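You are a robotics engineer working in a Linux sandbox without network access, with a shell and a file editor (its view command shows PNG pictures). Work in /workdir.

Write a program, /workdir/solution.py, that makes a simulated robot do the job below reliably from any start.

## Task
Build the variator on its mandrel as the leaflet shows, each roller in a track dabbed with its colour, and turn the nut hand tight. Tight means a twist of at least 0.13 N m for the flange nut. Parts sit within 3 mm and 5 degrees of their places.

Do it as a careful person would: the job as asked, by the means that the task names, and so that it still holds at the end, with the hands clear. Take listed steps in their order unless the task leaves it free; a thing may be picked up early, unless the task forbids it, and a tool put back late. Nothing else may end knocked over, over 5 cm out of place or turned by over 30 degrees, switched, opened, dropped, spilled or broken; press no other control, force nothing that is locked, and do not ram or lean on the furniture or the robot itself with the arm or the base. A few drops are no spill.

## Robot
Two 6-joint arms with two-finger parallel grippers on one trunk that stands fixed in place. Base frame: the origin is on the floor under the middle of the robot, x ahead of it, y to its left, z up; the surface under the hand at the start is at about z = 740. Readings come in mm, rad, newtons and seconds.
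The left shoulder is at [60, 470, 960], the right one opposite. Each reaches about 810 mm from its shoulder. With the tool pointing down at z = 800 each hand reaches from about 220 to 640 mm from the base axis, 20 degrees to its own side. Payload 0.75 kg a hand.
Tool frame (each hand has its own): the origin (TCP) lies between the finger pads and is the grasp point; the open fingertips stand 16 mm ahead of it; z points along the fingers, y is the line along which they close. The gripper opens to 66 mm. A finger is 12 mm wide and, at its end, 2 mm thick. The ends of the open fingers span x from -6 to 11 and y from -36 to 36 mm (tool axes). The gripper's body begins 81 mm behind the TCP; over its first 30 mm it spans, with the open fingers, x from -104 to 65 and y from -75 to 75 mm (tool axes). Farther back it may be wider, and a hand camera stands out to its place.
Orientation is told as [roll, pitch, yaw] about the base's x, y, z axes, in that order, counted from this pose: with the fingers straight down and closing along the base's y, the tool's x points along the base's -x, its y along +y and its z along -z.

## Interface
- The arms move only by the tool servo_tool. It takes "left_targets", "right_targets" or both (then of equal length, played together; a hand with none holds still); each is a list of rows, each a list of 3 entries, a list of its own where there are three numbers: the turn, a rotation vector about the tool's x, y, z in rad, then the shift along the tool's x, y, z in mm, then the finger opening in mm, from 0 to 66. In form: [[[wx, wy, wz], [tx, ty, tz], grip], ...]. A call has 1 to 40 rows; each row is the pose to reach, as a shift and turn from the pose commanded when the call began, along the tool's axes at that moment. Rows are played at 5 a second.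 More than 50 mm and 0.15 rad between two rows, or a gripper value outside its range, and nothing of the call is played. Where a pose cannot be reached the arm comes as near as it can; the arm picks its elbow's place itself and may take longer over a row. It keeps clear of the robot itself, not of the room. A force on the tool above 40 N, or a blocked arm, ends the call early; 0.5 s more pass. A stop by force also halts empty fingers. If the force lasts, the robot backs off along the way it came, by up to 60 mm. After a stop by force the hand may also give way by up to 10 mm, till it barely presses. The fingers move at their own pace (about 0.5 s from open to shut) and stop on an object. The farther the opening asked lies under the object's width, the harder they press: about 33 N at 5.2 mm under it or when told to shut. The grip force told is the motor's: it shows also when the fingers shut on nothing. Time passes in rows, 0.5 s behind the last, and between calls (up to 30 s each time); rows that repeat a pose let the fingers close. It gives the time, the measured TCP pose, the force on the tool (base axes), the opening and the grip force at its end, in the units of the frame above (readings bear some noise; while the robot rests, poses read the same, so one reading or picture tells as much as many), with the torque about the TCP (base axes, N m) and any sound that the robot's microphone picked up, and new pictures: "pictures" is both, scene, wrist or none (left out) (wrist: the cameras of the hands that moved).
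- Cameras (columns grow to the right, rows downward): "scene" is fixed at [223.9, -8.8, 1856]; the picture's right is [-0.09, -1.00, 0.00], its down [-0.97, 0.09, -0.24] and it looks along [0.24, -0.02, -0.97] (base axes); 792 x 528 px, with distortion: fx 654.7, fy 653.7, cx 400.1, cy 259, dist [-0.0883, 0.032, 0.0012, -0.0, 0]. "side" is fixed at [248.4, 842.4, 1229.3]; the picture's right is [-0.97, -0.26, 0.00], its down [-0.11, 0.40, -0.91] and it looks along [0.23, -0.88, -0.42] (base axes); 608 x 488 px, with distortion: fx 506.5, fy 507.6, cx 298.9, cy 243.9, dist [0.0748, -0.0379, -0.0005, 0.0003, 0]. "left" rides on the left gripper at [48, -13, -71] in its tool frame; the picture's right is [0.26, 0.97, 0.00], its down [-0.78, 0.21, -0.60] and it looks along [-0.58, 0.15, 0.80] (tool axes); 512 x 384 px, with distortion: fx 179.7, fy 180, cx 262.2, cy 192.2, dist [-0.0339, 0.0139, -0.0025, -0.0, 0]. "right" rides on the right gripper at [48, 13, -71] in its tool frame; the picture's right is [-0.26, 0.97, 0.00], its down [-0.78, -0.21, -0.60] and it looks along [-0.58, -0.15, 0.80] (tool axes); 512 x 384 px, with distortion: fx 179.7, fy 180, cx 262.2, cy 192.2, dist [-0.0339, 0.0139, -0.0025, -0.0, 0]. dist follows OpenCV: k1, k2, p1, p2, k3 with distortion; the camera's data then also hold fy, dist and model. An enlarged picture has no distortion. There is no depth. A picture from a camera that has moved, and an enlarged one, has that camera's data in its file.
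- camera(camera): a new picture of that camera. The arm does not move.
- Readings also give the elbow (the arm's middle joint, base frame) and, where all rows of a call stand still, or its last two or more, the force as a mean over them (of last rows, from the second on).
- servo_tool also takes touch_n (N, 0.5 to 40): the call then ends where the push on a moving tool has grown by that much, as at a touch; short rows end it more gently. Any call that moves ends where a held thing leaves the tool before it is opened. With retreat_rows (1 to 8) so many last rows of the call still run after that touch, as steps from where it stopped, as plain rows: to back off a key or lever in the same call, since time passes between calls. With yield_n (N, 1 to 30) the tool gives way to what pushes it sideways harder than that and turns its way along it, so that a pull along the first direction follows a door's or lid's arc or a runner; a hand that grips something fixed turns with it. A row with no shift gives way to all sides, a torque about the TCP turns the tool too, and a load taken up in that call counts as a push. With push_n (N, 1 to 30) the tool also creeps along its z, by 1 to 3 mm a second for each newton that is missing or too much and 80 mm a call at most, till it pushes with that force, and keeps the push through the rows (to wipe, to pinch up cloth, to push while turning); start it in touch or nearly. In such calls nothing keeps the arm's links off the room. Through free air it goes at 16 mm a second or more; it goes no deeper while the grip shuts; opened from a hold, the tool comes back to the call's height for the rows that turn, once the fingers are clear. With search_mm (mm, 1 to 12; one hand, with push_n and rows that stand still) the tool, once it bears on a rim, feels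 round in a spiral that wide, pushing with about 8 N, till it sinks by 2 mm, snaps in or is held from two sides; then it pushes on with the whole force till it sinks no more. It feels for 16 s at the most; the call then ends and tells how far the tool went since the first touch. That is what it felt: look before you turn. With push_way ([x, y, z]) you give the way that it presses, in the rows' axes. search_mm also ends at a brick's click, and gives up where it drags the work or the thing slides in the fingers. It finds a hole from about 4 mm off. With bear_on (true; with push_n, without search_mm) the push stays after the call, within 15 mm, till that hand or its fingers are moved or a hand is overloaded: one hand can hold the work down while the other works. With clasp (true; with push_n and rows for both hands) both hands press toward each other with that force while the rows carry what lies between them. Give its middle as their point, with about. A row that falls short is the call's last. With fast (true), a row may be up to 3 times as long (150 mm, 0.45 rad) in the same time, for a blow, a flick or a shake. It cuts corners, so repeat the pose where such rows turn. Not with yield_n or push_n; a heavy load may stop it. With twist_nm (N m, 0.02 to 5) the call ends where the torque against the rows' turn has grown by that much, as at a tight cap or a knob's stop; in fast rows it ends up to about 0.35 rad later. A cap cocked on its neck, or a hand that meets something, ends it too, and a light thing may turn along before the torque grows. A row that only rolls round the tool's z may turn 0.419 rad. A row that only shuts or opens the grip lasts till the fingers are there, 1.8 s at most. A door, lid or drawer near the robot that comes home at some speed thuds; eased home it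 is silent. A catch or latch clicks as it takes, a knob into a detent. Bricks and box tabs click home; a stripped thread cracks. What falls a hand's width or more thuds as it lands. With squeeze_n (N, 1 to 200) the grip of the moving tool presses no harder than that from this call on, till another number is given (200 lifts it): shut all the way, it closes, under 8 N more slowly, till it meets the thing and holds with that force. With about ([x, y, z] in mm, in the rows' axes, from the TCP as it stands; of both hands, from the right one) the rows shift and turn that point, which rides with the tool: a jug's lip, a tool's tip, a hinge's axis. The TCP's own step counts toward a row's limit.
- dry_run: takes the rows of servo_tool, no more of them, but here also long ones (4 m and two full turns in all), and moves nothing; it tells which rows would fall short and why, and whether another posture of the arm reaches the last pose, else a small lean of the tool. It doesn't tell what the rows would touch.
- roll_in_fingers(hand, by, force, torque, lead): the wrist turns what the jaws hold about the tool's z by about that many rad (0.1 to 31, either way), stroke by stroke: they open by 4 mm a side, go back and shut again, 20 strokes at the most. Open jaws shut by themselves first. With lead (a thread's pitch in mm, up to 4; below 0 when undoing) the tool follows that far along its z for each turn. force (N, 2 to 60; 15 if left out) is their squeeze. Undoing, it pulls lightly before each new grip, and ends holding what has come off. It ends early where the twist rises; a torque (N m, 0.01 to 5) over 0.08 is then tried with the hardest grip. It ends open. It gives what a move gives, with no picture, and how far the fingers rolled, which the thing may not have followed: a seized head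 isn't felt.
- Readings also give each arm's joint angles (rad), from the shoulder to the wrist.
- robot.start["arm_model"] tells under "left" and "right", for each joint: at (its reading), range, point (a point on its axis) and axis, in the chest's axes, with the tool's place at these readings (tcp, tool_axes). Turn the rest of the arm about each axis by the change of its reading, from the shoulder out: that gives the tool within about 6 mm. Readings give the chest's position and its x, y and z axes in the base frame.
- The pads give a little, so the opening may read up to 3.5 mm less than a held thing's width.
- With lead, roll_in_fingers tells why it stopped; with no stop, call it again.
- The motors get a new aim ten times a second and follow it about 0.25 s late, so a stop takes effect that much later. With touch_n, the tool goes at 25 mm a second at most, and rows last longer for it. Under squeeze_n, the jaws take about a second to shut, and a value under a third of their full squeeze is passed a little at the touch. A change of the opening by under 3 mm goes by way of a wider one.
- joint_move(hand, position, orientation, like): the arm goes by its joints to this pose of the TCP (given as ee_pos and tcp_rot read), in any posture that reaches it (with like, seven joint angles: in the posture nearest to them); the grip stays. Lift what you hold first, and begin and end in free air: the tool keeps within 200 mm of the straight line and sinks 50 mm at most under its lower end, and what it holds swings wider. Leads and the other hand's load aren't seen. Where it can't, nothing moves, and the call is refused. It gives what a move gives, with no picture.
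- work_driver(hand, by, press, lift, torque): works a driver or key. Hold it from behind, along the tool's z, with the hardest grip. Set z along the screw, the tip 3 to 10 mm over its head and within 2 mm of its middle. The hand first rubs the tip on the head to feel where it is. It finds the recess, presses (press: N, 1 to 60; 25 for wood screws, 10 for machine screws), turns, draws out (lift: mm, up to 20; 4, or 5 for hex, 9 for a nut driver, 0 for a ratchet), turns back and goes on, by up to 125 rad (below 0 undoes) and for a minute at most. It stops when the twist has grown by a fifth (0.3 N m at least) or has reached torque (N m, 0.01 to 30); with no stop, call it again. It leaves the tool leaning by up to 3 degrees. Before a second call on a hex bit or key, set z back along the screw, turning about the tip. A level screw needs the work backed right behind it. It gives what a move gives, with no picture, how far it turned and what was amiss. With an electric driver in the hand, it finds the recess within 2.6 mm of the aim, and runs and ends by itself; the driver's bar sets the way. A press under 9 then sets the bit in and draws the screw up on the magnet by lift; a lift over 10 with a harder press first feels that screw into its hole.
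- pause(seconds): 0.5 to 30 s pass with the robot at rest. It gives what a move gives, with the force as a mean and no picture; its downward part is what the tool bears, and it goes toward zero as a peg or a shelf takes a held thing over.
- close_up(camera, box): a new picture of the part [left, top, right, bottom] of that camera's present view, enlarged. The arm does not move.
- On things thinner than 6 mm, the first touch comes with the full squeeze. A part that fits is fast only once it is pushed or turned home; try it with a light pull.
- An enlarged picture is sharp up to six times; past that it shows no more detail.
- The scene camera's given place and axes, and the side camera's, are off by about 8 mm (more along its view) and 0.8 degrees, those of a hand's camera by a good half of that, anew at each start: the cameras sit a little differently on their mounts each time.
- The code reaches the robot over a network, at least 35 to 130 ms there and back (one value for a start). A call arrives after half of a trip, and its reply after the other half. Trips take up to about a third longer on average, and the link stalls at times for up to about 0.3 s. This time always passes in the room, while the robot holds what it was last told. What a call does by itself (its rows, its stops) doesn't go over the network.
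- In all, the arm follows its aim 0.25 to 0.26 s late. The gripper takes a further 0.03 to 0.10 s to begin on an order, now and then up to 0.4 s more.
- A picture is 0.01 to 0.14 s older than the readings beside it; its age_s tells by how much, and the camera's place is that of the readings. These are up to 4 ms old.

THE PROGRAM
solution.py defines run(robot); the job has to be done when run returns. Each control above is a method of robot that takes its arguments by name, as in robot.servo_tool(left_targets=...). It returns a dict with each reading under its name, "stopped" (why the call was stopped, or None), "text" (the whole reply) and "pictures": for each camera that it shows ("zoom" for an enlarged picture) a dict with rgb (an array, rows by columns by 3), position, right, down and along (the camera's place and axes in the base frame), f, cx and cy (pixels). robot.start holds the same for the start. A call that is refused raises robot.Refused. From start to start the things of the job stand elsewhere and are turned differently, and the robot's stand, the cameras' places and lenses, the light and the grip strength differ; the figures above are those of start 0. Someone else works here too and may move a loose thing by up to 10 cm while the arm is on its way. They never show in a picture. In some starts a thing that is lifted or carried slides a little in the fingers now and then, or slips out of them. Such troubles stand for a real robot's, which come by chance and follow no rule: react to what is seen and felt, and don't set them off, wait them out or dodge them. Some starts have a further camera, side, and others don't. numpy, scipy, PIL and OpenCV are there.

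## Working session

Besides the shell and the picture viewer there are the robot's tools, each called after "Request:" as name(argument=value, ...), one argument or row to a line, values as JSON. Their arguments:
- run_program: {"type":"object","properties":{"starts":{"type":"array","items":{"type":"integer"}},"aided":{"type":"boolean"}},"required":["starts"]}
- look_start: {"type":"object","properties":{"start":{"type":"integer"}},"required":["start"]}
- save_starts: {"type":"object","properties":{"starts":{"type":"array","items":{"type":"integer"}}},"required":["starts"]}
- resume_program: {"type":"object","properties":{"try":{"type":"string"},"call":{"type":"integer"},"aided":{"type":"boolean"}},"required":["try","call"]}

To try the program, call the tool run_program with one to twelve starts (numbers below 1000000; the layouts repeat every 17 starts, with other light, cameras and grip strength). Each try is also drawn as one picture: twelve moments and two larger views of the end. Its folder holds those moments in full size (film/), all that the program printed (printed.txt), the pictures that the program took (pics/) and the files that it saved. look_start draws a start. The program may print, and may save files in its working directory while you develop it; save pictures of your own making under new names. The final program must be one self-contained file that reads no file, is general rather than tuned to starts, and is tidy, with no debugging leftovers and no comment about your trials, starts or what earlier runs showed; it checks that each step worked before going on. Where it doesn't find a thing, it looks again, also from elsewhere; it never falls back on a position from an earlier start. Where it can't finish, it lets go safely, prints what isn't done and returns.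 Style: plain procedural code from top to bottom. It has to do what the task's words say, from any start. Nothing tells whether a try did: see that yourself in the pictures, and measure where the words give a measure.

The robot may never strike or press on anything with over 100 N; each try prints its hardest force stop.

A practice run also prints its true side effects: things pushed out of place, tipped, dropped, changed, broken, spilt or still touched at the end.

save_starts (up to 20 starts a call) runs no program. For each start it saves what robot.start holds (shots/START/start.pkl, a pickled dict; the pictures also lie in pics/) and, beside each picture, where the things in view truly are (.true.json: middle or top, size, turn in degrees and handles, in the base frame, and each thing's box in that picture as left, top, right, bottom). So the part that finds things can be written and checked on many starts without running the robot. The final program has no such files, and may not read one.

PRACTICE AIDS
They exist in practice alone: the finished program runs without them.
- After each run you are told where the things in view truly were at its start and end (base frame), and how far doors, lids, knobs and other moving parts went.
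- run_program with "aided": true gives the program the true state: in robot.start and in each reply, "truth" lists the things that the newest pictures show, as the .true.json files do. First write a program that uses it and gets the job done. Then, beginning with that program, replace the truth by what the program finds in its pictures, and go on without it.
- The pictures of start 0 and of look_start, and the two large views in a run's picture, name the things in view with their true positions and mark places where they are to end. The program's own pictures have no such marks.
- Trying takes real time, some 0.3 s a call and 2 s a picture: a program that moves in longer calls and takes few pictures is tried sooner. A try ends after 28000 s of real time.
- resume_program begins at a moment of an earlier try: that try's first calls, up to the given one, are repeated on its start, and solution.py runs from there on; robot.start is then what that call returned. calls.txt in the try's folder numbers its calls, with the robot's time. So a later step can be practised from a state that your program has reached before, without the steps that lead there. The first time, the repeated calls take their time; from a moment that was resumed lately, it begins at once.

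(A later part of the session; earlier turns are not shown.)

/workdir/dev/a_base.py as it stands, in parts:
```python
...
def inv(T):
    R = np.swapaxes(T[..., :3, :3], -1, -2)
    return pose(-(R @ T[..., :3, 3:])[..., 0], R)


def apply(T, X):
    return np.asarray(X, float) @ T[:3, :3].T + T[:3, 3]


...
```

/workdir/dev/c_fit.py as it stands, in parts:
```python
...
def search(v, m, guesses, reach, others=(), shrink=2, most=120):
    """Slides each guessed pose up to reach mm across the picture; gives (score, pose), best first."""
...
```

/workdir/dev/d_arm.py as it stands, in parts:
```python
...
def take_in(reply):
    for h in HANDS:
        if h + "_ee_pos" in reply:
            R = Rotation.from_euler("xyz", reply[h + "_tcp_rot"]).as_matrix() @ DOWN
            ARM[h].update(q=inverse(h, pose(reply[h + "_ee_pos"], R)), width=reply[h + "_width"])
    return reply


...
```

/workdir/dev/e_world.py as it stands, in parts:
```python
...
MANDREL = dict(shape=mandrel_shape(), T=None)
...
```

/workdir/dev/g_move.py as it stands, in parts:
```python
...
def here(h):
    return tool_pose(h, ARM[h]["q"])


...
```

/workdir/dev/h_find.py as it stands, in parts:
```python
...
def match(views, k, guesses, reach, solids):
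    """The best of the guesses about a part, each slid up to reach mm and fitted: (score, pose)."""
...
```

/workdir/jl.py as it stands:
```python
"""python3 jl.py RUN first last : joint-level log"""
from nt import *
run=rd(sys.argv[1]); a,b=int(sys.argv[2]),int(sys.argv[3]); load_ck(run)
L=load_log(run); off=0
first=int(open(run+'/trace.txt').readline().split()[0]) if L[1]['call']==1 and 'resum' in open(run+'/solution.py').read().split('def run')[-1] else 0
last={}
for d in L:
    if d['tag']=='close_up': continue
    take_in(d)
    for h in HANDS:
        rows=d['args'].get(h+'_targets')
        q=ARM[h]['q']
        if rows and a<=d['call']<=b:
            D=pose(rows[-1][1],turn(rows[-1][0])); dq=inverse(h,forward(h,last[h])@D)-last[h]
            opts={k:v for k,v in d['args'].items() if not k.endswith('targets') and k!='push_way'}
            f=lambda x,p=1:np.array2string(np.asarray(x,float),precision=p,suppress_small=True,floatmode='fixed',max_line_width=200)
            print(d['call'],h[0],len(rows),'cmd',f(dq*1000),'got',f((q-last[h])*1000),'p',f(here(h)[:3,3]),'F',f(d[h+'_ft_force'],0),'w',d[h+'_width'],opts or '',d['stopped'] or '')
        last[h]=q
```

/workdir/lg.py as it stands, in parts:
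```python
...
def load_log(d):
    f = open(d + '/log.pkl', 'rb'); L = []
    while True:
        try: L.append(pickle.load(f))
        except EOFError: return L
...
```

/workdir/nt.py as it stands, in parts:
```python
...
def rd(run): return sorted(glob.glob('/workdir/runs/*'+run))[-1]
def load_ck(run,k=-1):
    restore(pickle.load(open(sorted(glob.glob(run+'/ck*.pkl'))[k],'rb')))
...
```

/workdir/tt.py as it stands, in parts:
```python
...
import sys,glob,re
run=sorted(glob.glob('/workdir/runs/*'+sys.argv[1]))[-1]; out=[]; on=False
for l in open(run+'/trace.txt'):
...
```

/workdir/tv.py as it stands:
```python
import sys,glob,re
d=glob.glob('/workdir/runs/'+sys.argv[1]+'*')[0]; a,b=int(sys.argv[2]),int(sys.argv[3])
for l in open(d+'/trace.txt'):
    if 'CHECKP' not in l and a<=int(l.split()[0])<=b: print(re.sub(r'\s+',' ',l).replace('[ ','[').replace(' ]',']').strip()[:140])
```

```bash
cd /workdir; python3 jl.py 030_start88 711 718 | cut -c1-250; python3 jl.py 030_start90 101 108 | cut -c1-250; python3 jl.py 030_start98 162 169 | cut -c1-250;  python3 jl.py 030_start93 496 503 | cut -c1-250; python3 tv.py 030_start90 95 112 | cut -c1-200
```

```text
711 r 2 cmd [ 5.3  0.8  2.9  0.1 -5.4 -0.0] got [  0.5  -1.2   6.9  -2.3 -10.9   2.5] p [375.4 123.4 901.5] F [1. 1. 0.] w 40.6 {'touch_n': 25} 
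712 r 2 cmd [ 2.9  6.0  5.5  0.0 -9.7  0.0] got [  0.8   6.0   0.6  15.7  -5.3 -14.4] p [373.3 125.0 898.1] F [ 0. -1.  3.] w 40.6 {'touch_n': 25} 
713 r 4 cmd [  0.7  -9.0 -12.3  -8.8  23.3   1.5] got [  4.4 -18.1  22.2 -20.3   4.5  10.1] p [370.8 120.9 900.2] F [5. 8. 1.] w 40.6  
714 r 2 cmd [  1.8   3.2   0.0  -0.1 -26.1   0.1] got [  2.9  -0.2  -2.4  -1.1 -18.4   5.1] p [371.1 124.7 903.6] F [ -4. -10.  -0.] w 40.6 {'touch_n': 25} 
715 r 2 cmd [ -0.0   9.0   3.6  -0.0 -10.4   0.0] got [-0.3 14.3 -5.0  3.3 -2.1 -4.5] p [371.1 125.3 896.4] F [ -8. -14.   0.] w 40.6 {'touch_n': 25} 
716 r 8 cmd [-0.0  0.0  0.0  0.0  0.0 -0.0] got [  0.1  10.0   6.4   2.2 -37.7  -3.0] p [373.1 128.7 891.6] F [-0.  0.  7.] w 40.6 {'push_n': 4.5} 
717 r 8 cmd [ 0.0  0.0  0.0 -0.0  0.0  0.0] got [  0.3   0.6   7.0   3.2 -18.4  -1.5] p [373.4 129.9 890.6] F [1. 3. 7.] w 40.3 {'push_n': 4.5} 
718 r 7 cmd [ 0.0  0.0  0.0 -0.0  0.0  0.0] got [-0.7  1.7  0.0  3.4 -3.5 -3.2] p [373.7 130.2 889.9] F [0. 1. 7.] w 40.3 {'push_n': 4.5} 
101 l 2 cmd [ -4.4  -0.0   0.1  -0.1 -13.6   0.1] got [ -5.2   1.5  -1.2  -1.3 -19.6   1.0] p [501.1  51.5 898.2] F [ 3. -4.  2.] w 31.0 {'touch_n': 25} 
102 l 2 cmd [-0.0  0.4  8.8  0.0 -6.0  0.0] got [ -0.4  -1.2  20.9   1.6 -16.4  -0.1] p [499.6  52.9 892.5] F [ 5. -4.  1.] w 31.0 {'touch_n': 25} 
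103 l 5 cmd [  2.3 -14.5  -6.0   4.0  23.7  -0.0] got [  2.6 -23.5  -6.0   6.3  30.3  -4.8] p [499.6  56.9 906.8] F [ 3. -3.  3.] w 31.0  
104 l 2 cmd [ -3.3  12.4   0.2  -0.1 -19.5   0.0] got [ -3.7  14.1   3.7  -0.5 -12.9  -0.1] p [498.4  54.6 897.9] F [-9.  9. -0.] w 31.0 {'touch_n': 25} 
105 l 2 cmd [-0.0  7.5  0.2 -0.0 -8.9 -0.0] got [-1.1  7.9 -2.8  1.6 -8.0 -3.0] p [499.3  53.1 894.6] F [-9. 10. -0.] w 31.0 {'touch_n': 25} 
106 l 8 cmd [-0.0  0.0  0.0  0.0 -0.0 -0.0] got [  1.1   7.3   5.5   0.7 -28.9   2.3] p [502.3  51.1 890.2] F [-3.  4.  7.] w 31.0 {'push_n': 4.5} 
107 l 8 cmd [ 0.0 -0.0  0.0 -0.0  0.0  0.0] got [ 0.6  1.1 -1.5 -0.7  2.4  0.9] p [502.4  51.4 889.9] F [-2.  2.  8.] w 31.0 {'push_n': 4.5} 
108 l 4 cmd [  6.7 -48.9 -31.9  -8.8  66.4   3.2] got [ -3.4 -21.9 -16.5 -10.0  49.2  -1.2] p [497.2  51.6 905.7] F [ 11. -12.  -2.] w 31.0  
162 l 2 cmd [-0.2  6.7  6.6 -0.0 -6.7  0.0] got [ -0.0   7.7   6.8   3.3 -11.3   0.5] p [355.7  18.0 870.4] F [ 2. -3.  2.] w 31.8 {'touch_n': 25} 
163 l 2 cmd [ -0.7   4.7   7.4  -0.0 -10.4   0.0] got [-0.1 11.1  1.8 -0.8  4.2 -0.3] p [354.3  19.9 863.9] F [-0. -0.  2.] w 31.8 {'touch_n': 25} 
164 l 4 cmd [  0.0  -9.6 -10.3   7.9  13.6  -8.6] got [  0.8 -21.2  10.6   6.5   1.3  -1.4] p [355.1  21.8 872.3] F [ 4. -4.  2.] w 31.8  
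165 l 2 cmd [ -4.3   2.3   0.1  -0.1 -14.5   0.0] got [-3.0  3.6  1.9  1.4 -8.1  0.4] p [354.4  20.4 869.8] F [-5.  9.  1.] w 31.8 {'touch_n': 25} 
166 l 2 cmd [-0.9  8.1  0.2 -0.0 -9.0 -0.0] got [-1.3 12.3 -4.5 -1.2 -5.3  0.6] p [354.2  19.0 864.5] F [-6. 12. -0.] w 31.8 {'touch_n': 25} 
167 l 8 cmd [ 0.0  0.0  0.0 -0.0  0.0  0.0] got [ -0.8  19.5  10.8   1.2 -34.6  -1.6] p [355.2  17.3 850.9] F [0. 2. 4.] w 31.8 {'push_n': 4.5} 
168 l 8 cmd [ 0.0  0.0  0.0 -0.0  0.0  0.0] got [  0.3  10.5   7.1   0.3 -17.7   1.3] p [355.5  17.2 843.2] F [-0.  2.  6.] w 31.8 {'push_n': 4.5} 
169 l 8 cmd [ 0.0  0.0  0.0  0.0 -0.0  0.0] got [ -0.2  10.0  10.8   0.4 -20.8  -1.4] p [355.4  17.4 834.7] F [0. 1. 6.] w 31.8 {'push_n': 4.5} 
496 r 2 cmd [ 7.1  4.1  2.3  0.1 -6.5 -0.0] got [ 5.1  6.8 -1.0 -1.0 -3.6  2.0] p [333.0  63.2 881.7] F [-4. -8.  1.] w 17.2 {'touch_n': 25} 
497 r 2 cmd [  0.9   3.7  11.6   0.0 -14.7  -0.0] got [ -0.1  -1.3  23.0   1.4 -23.4  -1.7] p [332.3  62.7 875.5] F [1. 1. 2.] w 17.2 {'touch_n': 25} 
498 r 5 cmd [ -0.8  -6.8 -17.4  -0.5  29.3   2.8] got [  0.5  -8.7 -10.6  -0.9  23.5  -0.7] p [331.8  61.4 883.5] F [-0. -1.  2.] w 17.2  
499 r 2 cmd [  1.6   2.6   0.1   0.1 -11.8  -0.0] got [ 3.6  2.8 -1.9 -4.4  0.2  4.8] p [330.8  62.2 882.5] F [ -3. -10.   0.] w 17.2 {'touch_n': 25} 
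500 r 2 cmd [-0.0 10.4  0.3 -0.0 -9.0  0.0] got [ -0.8  18.6 -11.2   1.6  -3.3  -0.4] p [331.6  63.7 875.2] F [ -6. -14.  -1.] w 17.2 {'touch_n': 25} 
501 r 5 cmd [ 0.0  0.0 -0.0  0.0  0.0  0.0] got [  1.3   1.0  39.9  -3.8 -51.8   7.3] p [331.3  64.4 863.2] F [2. 4. 3.] w 17.2 {'push_n': 4.5} 
502 r 3 cmd [ 0.0  0.0  0.0  0.0 -0.0  0.0] got [  0.7   1.1  21.9  -1.1 -25.7   3.0] p [330.6  64.2 856.2] F [2. 4. 4.] w 17.2 {'push_n': 4.5} 
503 r 3 cmd [ 0.0 -0.0  0.0  0.0  0.0  0.0] got [-0.6  1.8 -2.6 -1.6  5.2  2.0] p [331.1  63.4 855.8] F [ -5. -12.   2.] w 25.8  
95 133 held copper shim v55 0.82
95 133 slid [0.31 0.06 1.11 -0.67 -2.04 0.31] width 31.
96 133 work mandrel v56 0.86
96 133 off [0.01 0.46 -0.1 0. -0. -0.18]
99 136 settled [0.04 -1.06 0.76]
102 140 settled [0.74 0.41 2.71]
105 143 settled [1. 0.08 0.59]
106 145 crept to [2.15 -2.26 74.28] force [-2.8 4.1 6.7]
107 148 crept to [2.21 -1.94 74.] force [-2.4 2.2 8.]
107 148 left 74. lift 2
109 149 held copper shim v57 0.8
109 149 slid [-0.13 0.03 -0.24 -0.21 4.8 -0.01] width 31.
110 149 work mandrel v58 0.84
110 149 off [0. 0.08 0.2 0.01 -0. 0.08]
```

```bash
cd /workdir; for r in runs/030_*; do echo "== $r"; awk '/CHECKPOINT nylon/{on=1} /CHECKPOINT starter/{on=0} on' $r/trace.txt | grep -A1 -E "left|seated nylon|SETBACK" | grep -E " left |seated nylon|SETBACK|  off" | grep -v -E "MOVE|PUT|spin" | sed -e 's/  */ /g' -e 's/seated nylon slider/S/' | cut -d' ' -f4- | tr '\n' ' ' | sed 's/ left/\nleft/g' | cut -c1-230; echo; done
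```

```text
== runs/030_start101
left -2.62 lift 3 S v124 0.7 off [-0.04 -0.44 1.87 -0.48 -0.65 -0.11]
left 15.63 lift 5
left -0.59 lift 5 S v139 0.77 off [ 0.54 0.03 1.84 0.47 -0.38 -0.01]
left -1.8 lift 5 S v150 0.78 off [ 0.34 0.16 1.83 0.31 -0.45 0.22] 

== runs/030_start85
left -2.25 lift 2 S v156 0.65 off [ 0.29 -0.04 1.61 -0.66 -0.85 0.93]
left -0.5 lift 5 S v165 0.67 off [ 0.78 1.54 1.63 -1. 0.3 1.78]
left 0.46 lift 5 S v177 0.6 off [-0.54 -0.05 0.98 0.01 -0.28 -1.73] 

== runs/030_start87
left -1.13 lift 4 S v133 0.75 off [-0.25 -0.37 3.52 1.55 0.45 0.17] S v135 0.72 off [-0.13 0.05 2.15 0.22 -0.32 0.26]
left 0.55 lift 5 S v143 0.77 off [ 0.53 0.6 0.34 1.18 -1.63 0.2 ]
left 11.45 lift 4 SETBACK a part slipped in the fingers
left -0.88 lift 5 S v157 0.64 off [-0.01 0.11 1.92 0.75 -0.54 0.44] 

== runs/030_start88
left -1.74 lift 2 S v179 0.77 off [ 0.87 -0.43 2.2 -0.35 -0.86 -0.11]
left -2.2 lift 4 S v185 0.75 off [ 0.41 0.48 2.06 -0.19 -0.65 0.13]
left 4.97 lift 5 S v195 0.69 off [-0.34 -1.82 6.51 0.47 0. 4.24] S v197 0.51 off [-0.54 -1.92 7.26 -3.89 3.46 4.19] S v199 0.61 off [ 0.87 -1.01 7.01 3.62 -4.31 3.53] SETBACK the nylon slider is not in its seat
left -3.05 lift 1 S v205 0.68 off [-0.09 0.19 2.11 -0.65 0.26 1.75] 

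== runs/030_start89

== runs/030_start90
left -1.94 lift 3 S v136 0.72 off [ 0.68 -0.39 1.39 -0.92 -0.88 0.68]
left 1.23 lift 5 S v146 0.63 off [-0.56 0.13 0.26 -0.46 -0.72 -0.59]
left 0.62 lift 5 S v154 0.71 off [ 0.81 1.38 1.46 -1.05 0.01 -0.21] 

== runs/030_start91
left -1.7 lift 2 S v132 0.74 off [ 0.24 -0.32 1.29 -0.88 0.08 0.3 ]
left -2.2 lift 2 S v138 0.77 off [-0.4 0.55 1.94 1.14 -0.25 -0.59] SETBACK the nylon slider is not where it was SETBACK a part slipped in the fingers
left -1.89 lift 4 S v185 0.66 off [ 0.2 0.02 2.17 0.75 -0.43 -0.2 ] 

== runs/030_start93
left -2.02 lift 4 S v128 0.61 off [-0.35 -0.73 1.81 0.79 0.53 0.28]
left 1.85 lift 2 S v134 0.67 off [-0.14 0.58 1.33 -0.69 -1.84 0.96]
left -1.73 lift 4 S v142 0.74 off [ 0.3 0.68 2.32 0.86 -0.24 0.24] 

== runs/030_start97
left 4.84 lift 4 S v128 0.36 off [ 1.02 2.19 0.93 -0.01 0.09 1.33] S v130 0.36 off [ -1.59 -0.79 6. 3.66 -17.01 1.34] S v132 0.52 off [ 0.19 -0.42 2.01 0.47 -1.43 0.12]
left -2.43 lift 2 S v141 0.8 off [ 1.19 0.02 2.01 0.55 -0.82 0.84]
left -1.58 lift 3 S v150 0.78 off [-0.39 0.46 2.4 -0.44 -0.49 0.92] 

== runs/030_start98
left -1.77 lift 3 S v121 0.66 off [-0.06 0.06 2.64 0.98 -0.3 -2.44]
left -1.37 lift 4 S v127 0.71 off [ 0.57 -0.29 2.37 0.1 -0.91 5.97]
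left -2.09 lift 3 S v136 0.73 off [ 0.25 -0.37 2.07 0.5 0.33 0.45] 
```

```bash
cd /workdir; cat > lf.py <<'EOF'
"""python3 lf.py 030 : 'left' values and seat checks by kind"""
import sys,glob,re,collections
D=collections.defaultdict(list)
for r in sorted(glob.glob('/workdir/runs/'+sys.argv[1]+'_*')):
    k=None
    for l in open(r+'/trace.txt'):
        w=re.sub(r' +',' ',l.strip()).split(' ',2)[2]
        if w.startswith('CHECKPOINT'): k=w[11:].split(' cpu')[0]; cur=None
        elif w.startswith('left '): cur=[float(w.split()[1]),w.split()[3],r.split('start')[1],'']; D[k].append(cur); seated=False
        elif w.startswith('seated') and cur: cur[3]+=' '+w.split()[-1]; seated=True
        elif w.startswith('off') and cur and seated: cur[3]+='(%.1f)'%float(w.strip('off []').split()[2]); seated=False
        elif w.startswith('SETBACK') and cur: cur[3]+=' SB'
for k,v in D.items():
    print(k+':','; '.join('%.1f/%s%s'%(a,b,d) + ('@'+c if a>2.5 or 'SB' in d or d.count('(')>1 else '') for a,b,c,d in sorted(v)))
EOF
python3 lf.py 030
```

```text
copper shim: 3.7/2 0.76(0.4)@90; 4.0/1 0.72(-0.1)@88; 4.1/1 0.82(0.3)@87; 4.3/1 0.69(-0.2)@91; 4.9/2 0.81(-0.1)@93; 4.9/2 0.76(-0.1)@89; 5.0/2 0.74(0.3)@97; 5.0/2 0.71(-0.0)@101; 5.5/3 0.74(0.2)@85; 6.1/3 0.74(0.1)@98; 74.0/2@90
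boss: 0.1/0 0.79(0.7); 0.3/0 0.75(0.1); 0.3/0 0.73(0.4); 0.3/0 0.66(0.2); 0.3/0 0.79(0.3); 0.4/0 0.77(0.6); 0.5/0 0.76(0.5); 0.6/0 0.8(0.5); 0.7/0 0.8(0.6); 0.8/0 0.74(0.4)
red ring: 1.8/1 0.59(1.7); 2.0/2 0.66(1.6); 2.1/3 0.77(0.8); 2.5/2 0.64(0.7); 2.5/4 0.75(0.2); 2.7/3 0.71(0.9)@97; 2.9/3 0.63(0.9)@87; 2.9/3 0.71(0.7)@89; 3.4/3 0.72(0.6)@88; 3.8/4 0.82(0.1)@85
sliding pulley face: -0.0/0 0.74(0.2); 0.0/0 0.79(-0.4); 0.1/0 0.76(0.0); 0.4/0 0.76(0.1); 0.5/0 0.75(0.1); 0.6/0 0.77(0.5); 0.7/0 0.79(0.5); 0.8/0 0.75(0.6); 0.8/0 0.72(0.2); 0.8/0 0.75(0.1)
roller: -0.3/1 0.72(-0.5); -0.2/0 0.84(0.0); -0.2/1 0.57(0.6); 0.1/1 0.64(-0.5); 0.2/2 0.84(-0.1); 0.3/1 0.89(-0.3); 0.4/2 0.72(-0.6); 0.5/1 0.79(-0.1); 0.6/1 0.91(-0.1); 0.6/2 0.76(0.1); 0.7/2 0.8(-0.7); 0.8/1 0.9(-0.1); 0.8/2 0.49(-0.7); 1.0/2 0.76(-0.4); 1.0/2 0.9(-0.1); 1.0/5 0.8(-0.5); 1.3/2 0.72(-0.7); 1.3/3 0.87(-0.8); 1.3/5 0.7(-0.2); 1.3/2 0.69(-0.7); 1.4/2 0.84(-0.9); 1.5/3 0.68(-0.6); 1.5/2 0.75(0.6); 1.6/2 0.72(-0.4); 1.7/2 0.82(0.4); 1.7/2 0.81(-0.7); 1.8/2 0.7(-0.8); 1.8/3 0.78(-0.6); 1.8/2 0.59(0.5); 1.8/2 0.89(-0.7); 1.8/3 0.86(-0.6); 1.8/4 0.78(0.0); 1.9/2 0.72(-0.5); 1.9/2 0.88(-0.4); 1.9/3 0.7(-1.0); 2.0/3 0.71(-0.9); 2.0/3 0.67(1.8); 2.1/2 0.65(-0.3); 2.3/3 0.76(-0.8); 2.4/3 0.7(0.9); 2.4/4 0.53(-0.8); 2.5/4 0.52(-0.3); 2.5/3 SB@89; 2.5/2 0.79(-0.2)@90; 2.5/3 0.78(-0.7)@85; 2.6/3 0.72(-0.4)@91; 2.6/3 0.46(1.7)@87; 2.7/4 0.56(-0.9)@88; 2.7/5 0.85(-1.7)@91; 2.7/3 0.58(-0.9)@101; 3.0/3 0.51(-0.3)@97; 3.0/4 0.82(-1.0)@85; 3.2/3 0.73(-0.2)@85; 3.2/3 0.66(-0.6)@101; 3.8/4 0.63(-0.4)@90; 3.8/4 0.67(0.4)@90; 3.8/5 0.73(0.3)@98; 3.9/5 0.85(0.6)@90; 5.8/3 0.61(-0.4)@93; 6.8/3@88
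ramp plate: 1.3/0 0.74(1.9); 1.6/0 0.76(1.9); 1.7/0 0.72(2.0); 2.0/0 0.79(2.3); 2.1/0 0.75(1.8); 2.6/0 0.79(2.2)@88; 2.7/0 0.84(2.4)@97; 2.7/0 0.84(2.3)@98; 4.4/0 0.72(2.0)@91; 8.7/0@97; 10.1/0@85; 10.7/0@97; 11.0/0@97; 14.6/0@85; 14.7/0@91; 14.8/0@93; 14.8/0@87; 14.9/0@91; 14.9/0@91; 15.1/0@91; 17.0/0@85; 27.8/0@91; 28.3/0@85; 30.1/0@85
nylon slider: -3.0/1 0.68(2.1); -2.6/3 0.7(1.9); -2.4/2 0.8(2.0); -2.2/2 0.65(1.6); -2.2/2 0.77(1.9); -2.2/4 0.75(2.1); -2.1/3 0.73(2.1); -2.0/4 0.61(1.8); -1.9/3 0.72(1.4); -1.9/4 0.66(2.2); -1.8/5 0.78(1.8); -1.8/3 0.66(2.6); -1.7/2 0.77(2.2); -1.7/4 0.74(2.3); -1.7/2 0.74(1.3); -1.6/3 0.78(2.4); -1.4/4 0.71(2.4); -1.1/4 0.75(3.5) 0.72(2.1)@87; -0.9/5 0.64(1.9); -0.6/5 0.77(1.8); -0.5/5 0.67(1.6); 0.5/5 0.6(1.0); 0.6/5 0.77(0.3); 0.6/5 0.71(1.5); 1.2/5 0.63(0.3); 1.9/2 0.67(1.3); 4.8/4 0.36(0.9) 0.36(6.0) 0.52(2.0)@97; 5.0/5 0.69(6.5) 0.51(7.3) 0.61(7.0) SB@88; 11.4/4 SB@87; 15.6/5@101
starter gear: 1.9/0 0.72(2.2); 2.1/0 0.74(2.5); 2.2/0 0.67(2.0); 2.4/0 0.74(2.3); 3.1/0 0.75(2.3)@85; 3.3/0 0.71(2.4)@97; 4.9/0 0.76(1.7)@90; 5.3/0 0.72(1.6)@93; 12.2/0@88
washer: 1.2/1 0.66(2.1); 1.5/2 0.81(1.4); 2.6/3 0.7(2.5)@98; 3.3/3 0.82(2.1)@97; 3.3/4 0.75(1.8)@87; 3.5/4 0.79(1.9)@85; 4.6/4 0.82(1.8)@101; 5.0/5 0.83(2.2)@91; 9.9/1@93; 10.9/4@87; 12.9/2@93
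flange nut: -0.5/0 0.74(-0.2); -0.2/0 0.77(0.4); -0.0/0 0.74(0.4); 0.0/0 0.78(-0.0); 0.0/0 0.7(0.5); 0.1/0 0.71(0.5); 0.2/0 0.75(0.2)
```

```bash
cd /workdir; for s in 91 85; do echo == $s; awk '/CHECKPOINT ramp/{on=1} /CHECKPOINT nylon/{on=0} on' runs/030_start$s/trace.txt | grep -v -E "work |  off|CHECKP|held ramp" | sed -e 's/  */ /g' | cut -c1-150 | head -64; done
```

```text
== 91
 377 520 MOVE ramp plate right 11.62 1 41.84
 379 525 loose ramp plate v112 0.83
 379 525 moved [-0.59 -0.38 0.3 0.08 0.11 0.05]
 382 529 settled [0.35 0.87 0.54]
 383 530 closed 29.6 for 29.84
 385 532 slid [-0.37 0.27 -0.13 -0.03 -0.07 0.04] width 29.6
 385 532 PUT ramp plate right True 10.8 0 37.84
 387 538 slid [0.02 0.04 0.02 0.03 0.06 0.01] width 29.6
 391 541 settled [-2.73 -0.76 -1.31]
 394 545 settled [-0.25 -0.43 -1.83]
 395 547 crept to [-0.33 1.08 15.37] force [0.5 0.3 3. ]
 396 549 crept to [ 0.23 1.25 14.95] force [-0.2 -1.5 5.8]
 397 551 crept to [ 0.33 1.25 14.65] force [ 0. -2.3 5.9]
 397 551 left 14.65 lift 0
 399 552 slid [ 0.8 0. -0.6 0.16 7.36 0.11] width 29.6
 403 556 settled [ 0.27 -1.66 -5.01]
 406 559 settled [-0.04 2.12 1.34]
 409 563 settled [ 0.92 -0.6 -0.53]
 410 565 crept to [-0.27 0.94 15.25] force [-1.2 -2.7 6.6]
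 411 567 crept to [-0.06 0.83 14.95] force [-2.2 -7.2 5.2]
 411 567 left 14.95 lift 0
 413 568 slid [ 1.14 0.08 -0.7 1.48 2.28 1.07] width 29.6
 417 572 settled [-0.1 1.08 -1.03]
 420 576 settled [-0.23 1.89 2.03]
 423 579 settled [1.26 2.6 4.26]
 426 582 settled [ 0.96 -0.66 -0.24]
 427 585 crept to [ 0.03 -0.02 15.2 ] force [-3.5 -4.3 8.5]
 428 586 crept to [ 0.12 -0.22 14.91] force [-3.4 -5.5 5.9]
 428 586 left 14.91 lift 0
 430 588 slid [-0.45 -0.12 0.13 -1.24 4.27 -0.99] width 29.6
 432 590 settled [ -2.62 1.3 -15.75]
 435 593 settled [-1.27 -1.53 -2.88]
 438 596 settled [ 0.59 -0.35 -0.67]
 439 599 crept to [ 0.23 0. 15.23] force [-1.2 -4.1 6.4]
 440 601 crept to [ 0.23 0. 15.13] force [-3.9 -8.1 5.3]
 440 601 left 15.13 lift 0
 442 602 slid [ 0.1 -0.01 -0.08 -0.09 0.96 -0.01] width 29.6
 444 604 settled [ 2.21 -1.55 -15.38]
 447 607 settled [1.02 0.91 2.77]
 450 610 settled [-1.61 1.48 0.67]
 453 614 settled [-0.54 0.12 -0.56]
 454 616 crept to [ 1.24 1.46 28.14] force [-2.7 -5.7 6.1]
 455 618 crept to [ 1.19 1.44 27.83] force [-4.5 -7.5 5.3]
 455 618 left 27.83 lift 0
 457 619 slid [-0.83 -0.17 1. -2.24 5.72 -1.86] width 29.6
 461 623 settled [ 0.98 -0.88 -0.2 ]
 464 627 settled [-0.57 1.02 1.26]
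 467 630 settled [-0.86 1.59 1.15]
 470 633 settled [-0.04 -1.23 -0.17]
 471 636 crept to [ 0.8 3.45 15.94] force [-0.7 -5.1 6.1]
 472 638 crept to [0.79 2.66 9.27] force [1.1 0. 1.6]
 473 639 crept to [1.44 4.22 7.62] force [-2.3 -7.3 6.4]
 474 640 crept to [2.09 4.25 4.12] force [-0.5 -4.6 4.7]
 475 642 crept to [2.35 4.41 4.4 ] force [-1.9 -5.5 6.2]
 475 642 left 4.4 lift 0
 478 647 seated ramp plate v126 0.72
== 85
 432 598 MOVE ramp plate right 14.08 1 41.84
 434 606 loose ramp plate v126 0.83
 434 606 moved [ 0.52 0.07 0.54 0.42 -0.19 0.36]
 437 610 settled [-0.45 0.67 0.33]
 438 611 closed 29.2 for 29.84
 440 613 slid [ 0.33 0.14 -0.02 -0.22 0.31 -0.1 ] width 29.2
 440 613 PUT ramp plate right True 12.34 0 37.84
 442 620 slid [ 0.11 -0.02 -0.05 -0. 0.03 -0.01] width 29.2
 446 624 settled [ 0.43 0.1 -1.24]
 447 626 crept to [ 1.41 1.8 27.98] force [ 0.2 -0.3 5.8]
 448 628 crept to [ 1.94 2.15 27.19] force [2.3 0.7 5.7]
 449 630 crept to [ 1.11 1.12 22.06] force [-0.1 -0.8 3. ]
 450 633 crept to [ 0.48 0.68 18.05] force [1. 0.3 5.5]
 451 635 crept to [ 0.71 0.33 17.36] force [-0.1 -1.4 6.6]
 452 637 crept to [ 0.84 0.48 16.96] force [-1.4 -2.1 5.3]
 452 637 left 16.96 lift 0
 454 638 slid [ 0.01 -0.13 0.09 -2.17 13.21 -2.4 ] width 29.5
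 455 638 PUT ramp plate right False 27.22 0 37.84
 457 646 slid [ 0.18 0.05 -0.1 0.03 0.1 -0.04] width 29.5
 460 649 settled [-1.57 0.34 0.37]
 462 653 MOVE ramp plate right 14.21 1 41.84
 464 654 loose ramp plate v133 0.86
 464 654 moved [ 1.61 0.96 0.82 0.04 0.01 -3. ]
 467 658 settled [-0.13 -0.22 -0.19]
 468 659 closed 29.3 for 29.84
 470 661 slid [ 0. 0.3 0.36 -0.98 -1.26 -1.58] width 29.3
 470 661 PUT ramp plate right True 12.55 0 37.84
 472 667 slid [ 0.09 -0.02 0.03 0.04 -0.12 -0.05] width 29.3
 476 671 settled [1.57 1.1 5.13]
 479 674 settled [0.92 1.7 3.09]
 482 678 settled [ 0.18 0.22 -0.73]
 483 680 crept to [ 0.19 0.04 15.33] force [ 1.2 -0.3 7.6]
 484 682 crept to [ 0.09 0.05 14.93] force [-1.2 -3.2 6. ]
 485 684 crept to [-0.12 0.15 14.63] force [-0.6 -1.6 7.5]
 485 684 left 14.63 lift 0
 487 686 slid [ 0.68 0.04 -0.64 2.32 5.45 2.65] width 29.4
 491 689 settled [-0.71 -0.44 -3.99]
 492 691 crept to [ 2.93 3.12 30.28] force [4.4 3.7 5.5]
 493 694 crept to [ 3.07 3.36 30.09] force [2.7 2. 6.3]
 493 694 left 30.09 lift 0
 495 695 slid [-0.6 -0.09 0.23 -1.21 3.85 -1.01] width 29.4
 499 699 settled [-0.09 0.43 -0.42]
 500 701 crept to [ 0.66 0.66 14.75] force [0.7 0.5 6.3]
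 501 702 crept to [ 0.66 0.56 14.25] force [-1. 0.2 6.5]
 502 704 crept to [ 0.28 0.36 10.33] force [-2.6 -2.4 6.2]
 503 706 crept to [ 0.28 0.36 10.13] force [-3.6 -3.5 5.4]
 503 706 left 10.13 lift 0
 505 707 slid [ 1.36 0.09 -1.22 1.79 2.52 1.38] width 29.3
 509 711 settled [-0.59 0.37 -1.91]
 510 713 crept to [ 1.74 0.9 29.16] force [-2.8 -3.9 5.4]
 511 715 crept to [ 2.01 1.12 28.58] force [1.8 0.8 5.5]
 512 718 crept to [ 2. 1.32 28.28] force [0.7 0. 5.9]
 512 718 left 28.28 lift 0
 514 719 slid [-0.11 -0.08 -0.68 -1.48 14.05 -0.74] width 29.3
 515 719 PUT ramp plate right None inf None None
 517 724 slid [ 0.17 0.02 0.02 -0.12 -0. -0.1 ] width 29.3
 520 728 settled [-0.41 -0.9 -0.35]
 522 732 MOVE ramp plate left 12.66 1 41.84
 525 744 loose ramp plate v146 0.8
 525 744 moved [ 2.11 0.4 -0.35 0.1 -0.21 -0.02]
 528 748 settled [ 0.41 0.91 -0.87]
 529 749 closed 29.3 for 29.84
 531 751 slid [ 0.26 -0.05 -0.19 -0.11 -0.11 -0.01] width 29.3
 531 751 PUT ramp plate left True 11.53 0 37.84
```

```bash
cd /workdir; cat > nz.py <<'EOF'
from nt import *
import re
np.set_printoptions(precision=1,suppress=True,linewidth=200,floatmode='fixed')
for s in sys.argv[2:]:
    run=rd(sys.argv[1]+'_start'+s); L={d['call']:d for d in load_log(run)}; on=False; out=[]; load_ck(run)
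    sounds=set()
    for d in L.values():
        m=re.search(r'(sound|heard|microphone)[^\n]*',d.get('text',''))
        if m: sounds.add((d['call'],m.group(0)[:60]))
    for l in open(run+'/trace.txt'):
        w=re.sub(r' +',' ',l.strip()).split(' ',2)
        if w[2].startswith('TIGHTEN'): on=True; h=w[2].split()[1]
        if not on: continue
        if w[2].startswith('nut at'): z=float(re.findall(r'[-\d.]+',w[2])[2])
        if w[2].startswith('closed'):
            take_in(L[int(w[0])-1]); T=here(h); tips=apply(T,[[8.74,0,15.19],[-1.26,0,15.19]]); P=apply(inv(MANDREL['T']),apply(T,[5.24,0,11.69]))
            out.append('%.1f/%.1f:%s'%(tips[:,2].min()-MANDREL['T'][2,3]-z,np.hypot(*P[:2]),w[2].split()[1]))
        if len(out)>24: break
    print(s,'tilt %.0f'%np.degrees(np.arccos(-T[2,2])),' '.join(out),sorted(sounds)[:5])
EOF
python3 nz.py 030 85 87 90 91 93 98 101
```

```text
85 tilt 45 3.4/0.4:16.1 -0.6/2.1:21.7 3.6/0.7:16.2 3.0/3.0:16.4 1.2/5.3:21.5 2.5/1.3:16.1 1.6/1.9:16.2 3.6/1.8:16.2 3.3/5.0:16.2 2.7/4.5:16.4 3.2/4.6:16. 3.3/7.1:16.1 2.8/6.5:16.1 3.7/6.0:16.4 3.1/6.7:16.3 2.9/7.2:16.3 3.2/6.6:16.3 4.1/5.8:16.3 2.3/5.4:16.1 3.5/5.4:16.2 2.8/5.5:16.2 2.3/4.7:16.2 2.8/4.4:16.3 3.2/6.6:16.1 5.2/5.9:16. []
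87 tilt 16 4.4/0.5:16. 1.5/0.9:16. 5.0/2.3:16. 3.9/0.9:15.9 4.5/0.5:15.9 4.4/0.6:16.2 3.4/1.0:16.4 5.5/1.3:16.2 3.1/1.6:16.1 5.4/1.5:16.2 3.0/3.0:16.1 5.4/2.6:16.1 10.9/3.6:15.9 4.5/0.4:16.2 4.0/2.0:16. 10.3/2.5:15.9 5.2/1.0:16.2 10.8/2.7:15.5 4.9/0.7:16.3 2.5/7.0:16. 10.1/3.4:16. 4.1/1.1:15.7 2.0/0.9:16.2 10.6/3.6:16.2 []
90 tilt 37 4.3/0.9:16.1 5.7/2.3:16. 1.6/1.0:16. 3.0/1.1:16.4 3.9/0.0:16. 3.5/0.8:16.1 3.2/1.0:16.2 2.9/1.3:16.2 3.8/1.7:16.2 3.6/1.2:16.2 2.5/1.6:16.3 2.8/1.6:16.1 5.1/0.6:16. 3.0/1.0:16.1 3.3/0.4:16. 3.4/0.9:16.1 3.7/1.6:16.1 9.8/3.5:15.7 3.3/0.7:16. 11.0/1.0:15.8 4.0/0.7:16.3 0.7/2.8:16. 11.6/2.9:15.7 []
91 tilt 0 5.2/1.8:16.4 4.6/2.9:16.6 5.1/4.5:16.1 6.3/4.1:15.8 4.0/5.1:15.9 6.5/4.2:15.9 4.0/5.5:15.9 5.8/3.8:16.2 4.2/4.8:16. 6.9/3.3:16.2 2.9/4.0:16.4 11.4/4.3:15.9 4.2/0.5:16.2 5.5/1.5:16.2 3.3/4.7:16.1 11.8/3.1:16.2 3.8/1.7:16.3 6.0/1.3:16.2 []
93 tilt 0 4.7/1.1:16.1 3.3/1.9:15.8 7.5/1.9:15.9 2.5/2.8:16.3 7.5/4.2:16.1 3.2/5.1:16. 4.6/4.1:15.7 5.2/5.5:16. 5.3/4.8:16. 3.9/3.8:16.1 7.1/6.7:16.1 1.8/5.0:16.2 11.9/2.7:16.2 11.5/2.7:16.1 5.7/1.9:16. 11.8/1.9:0. 5.6/1.2:16.5 11.2/3.2:15.9 5.0/1.9:16. 11.3/2.5:16.3 11.2/1.8:15.6 5.2/0.8:16.1 4.8/1.4:16.4 []
98 tilt 15 4.4/1.2:16.1 -2.2/3.7:21.7 4.2/0.8:16. 0.5/1.9:16.3 5.2/4.2:15.9 2.4/6.5:15.8 5.2/7.7:16. 3.6/4.9:15.8 1.8/5.5:16.4 5.4/5.3:16. 3.0/5.4:15.8 4.7/4.6:16. 10.1/1.0:15.8 3.6/0.4:16. 9.1/2.5:16.1 4.2/0.5:16. 11.4/2.3:15.6 3.9/0.7:16.2 10.8/3.3:15.9 4.1/0.6:16.2 10.9/3.9:15.9 5.2/0.8:15.8 []
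101 tilt 44 1.5/1.1:21.9 4.6/0.6:16. 0.7/1.9:16.1 3.4/2.2:16.4 4.0/2.0:16.3 2.2/3.5:16.5 4.2/3.0:16.5 2.8/2.5:16.1 3.2/1.5:16.4 2.8/3.3:16.4 3.7/4.0:16.2 3.7/4.8:16.4 2.2/3.5:16.3 3.2/4.5:16.5 4.1/5.0:16.3 0.6/5.1:22.1 2.7/1.0:20.2 2.7/0.3:16.5 4.1/3.7:16.2 2.5/3.6:16.2 4.0/4.8:15.9 1.0/5.0:16.5 2.7/5.3:16.3 3.6/5.7:16.4 2.7/5.3:16.3 []
```

```bash
cd /workdir; cat > sc.py <<'EOF'
"""python3 sc.py 030 : score percentiles by note"""
import sys,glob,re,collections,numpy as np
D=collections.defaultdict(list)
for r in sorted(glob.glob('/workdir/runs/'+sys.argv[1]+'_*')):
    for l in open(r+'/trace.txt'):
        m=re.match(r'\s*\d+\s+\d+ ((held|loose|work|seated|nut)[a-z ]*) v(\d+) ([\d.]+)',l)
        if m: D[m.group(1)].append((float(m.group(4)),r.split('start')[1]+'v'+m.group(3)))
for k,v in sorted(D.items()):
    v.sort(); print('%-26s n=%3d med %.2f low:'%(k,len(v),v[len(v)//2][0]),' '.join('%.2f@%s'%x for x in v[:6] if x[0]<0.58))
EOF
python3 sc.py 030; python3 tv.py 030_start88 716 800 | cut -c1-170 | head -70
```

```text
held boss                  n= 21 med 0.74 low: 0.17@88v64 0.55@101v62
held copper shim           n= 21 med 0.72 low: 
held flange nut            n= 16 med 0.76 low: 
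held nylon slider          n= 84 med 0.71 low: 0.29@87v150 0.31@87v147 0.34@87v148 0.54@91v129
held ramp plate            n= 39 med 0.76 low: 0.39@85v141 0.40@85v130 0.40@91v124 0.43@85v132 0.44@85v137 0.46@91v118
held red ring              n= 20 med 0.73 low: 
held roller                n=133 med 0.73 low: 0.39@93v107 0.41@98v105 0.48@101v96 0.49@93v87 0.52@101v90 0.53@91v94
held sliding pulley face   n= 20 med 0.68 low: 
held starter gear          n= 21 med 0.68 low: 0.36@88v212 0.37@88v210
held washer                n= 26 med 0.66 low: 0.56@97v158 0.57@93v155 0.57@97v157
loose boss                 n= 12 med 0.71 low: 
loose copper shim          n= 10 med 0.75 low: 
loose flange nut           n= 10 med 0.71 low: 0.06@87v170 0.53@90v171
loose nylon slider         n= 40 med 0.72 low: 0.07@91v141
loose ramp plate           n= 11 med 0.83 low: 
loose red ring             n= 10 med 0.64 low: 
loose roller               n= 72 med 0.76 low: 0.25@89v114
loose sliding pulley face  n= 10 med 0.77 low: 
loose starter gear         n= 10 med 0.65 low: 0.55@93v143
loose washer               n= 11 med 0.57 low: 0.53@91v191 0.54@98v145 0.55@85v183 0.55@97v156 0.57@87v163 0.57@93v148
nut                        n=331 med 0.68 low: 0.32@101v217 0.37@101v248 0.42@101v213 0.44@101v170 0.47@101v202 0.53@98v165
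seated boss                n= 10 med 0.77 low: 
seated copper shim         n= 10 med 0.74 low: 
seated flange nut          n=  7 med 0.74 low: 
seated nylon slider        n= 33 med 0.70 low: 0.36@97v128 0.36@97v130 0.51@88v197 0.52@97v132
seated ramp plate          n=  9 med 0.76 low: 
seated red ring            n= 10 med 0.71 low: 
seated roller              n= 58 med 0.73 low: 0.46@87v112 0.49@91v91 0.51@97v111 0.52@93v110 0.53@101v99 0.56@88v168
seated sliding pulley face n= 10 med 0.76 low: 
seated starter gear        n=  8 med 0.74 low: 
seated washer              n=  8 med 0.81 low: 
work mandrel               n=276 med 0.73 low: 0.44@91v73 0.47@88v118 0.52@88v144 0.54@88v161 0.54@93v127 0.54@97v73
work ramp plate            n=155 med 0.73 low: 0.55@88v184
work sliding pulley face   n=357 med 0.72 low: 0.53@97v115 0.57@85v131
716 993 crept to [1.29 3.97 18.8] force [-0.5 0.3 6.6]
717 996 crept to [1.64 5.35 17.87] force [0.9 2.7 7.4]
718 998 crept to [1.95 5.72 17.19] force [0.5 0.9 7.2]
719 1000 crept to [1.37 4.95 13.57] force [2.6 6. 6.6]
720 1001 crept to [1.62 5.11 12.24] force [3.7 7.1 6.9]
721 1003 crept to [1.71 5.21 12.24] force [3.2 5.2 7.8]
721 1003 left 12.24 lift 0
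723 1004 held starter gear v210 0.37
723 1004 slid [-18.11 -0.51 10.78 2.82 26.85 -3.58] width 39.1
724 1004 work mandrel v211 0.66
724 1004 off [-0.02 -0.43 0.16 -0.03 -0.03 -0.43]
724 1004 work sliding pulley face v211 0.72
724 1004 off [-0.01 0.35 -0.08 -0.2 0. 0.44]
724 1004 work ramp plate v211 0.67
724 1004 off [0.11 0.58 -0.01 0.3 -0.22 0.57]
724 1004 PUT starter gear right None inf None None
726 1010 held starter gear v212 0.36
726 1010 slid [-4.58 -5.68 -7.66 -7.03 -9.35 -3.91] width 39.1
726 1010 PUT starter gear right None inf None None
726 1010 SETBACK no place to put the starter gear down
728 1016 PUT starter gear right None inf None None
728 1016 SETBACK no place to put the starter gear down
730 1019 PUT starter gear right None inf None None
730 1019 SETBACK no place to put the starter gear down
732 1023 PUT starter gear right None inf None None
732 1023 SETBACK no place to put the starter gear down
```

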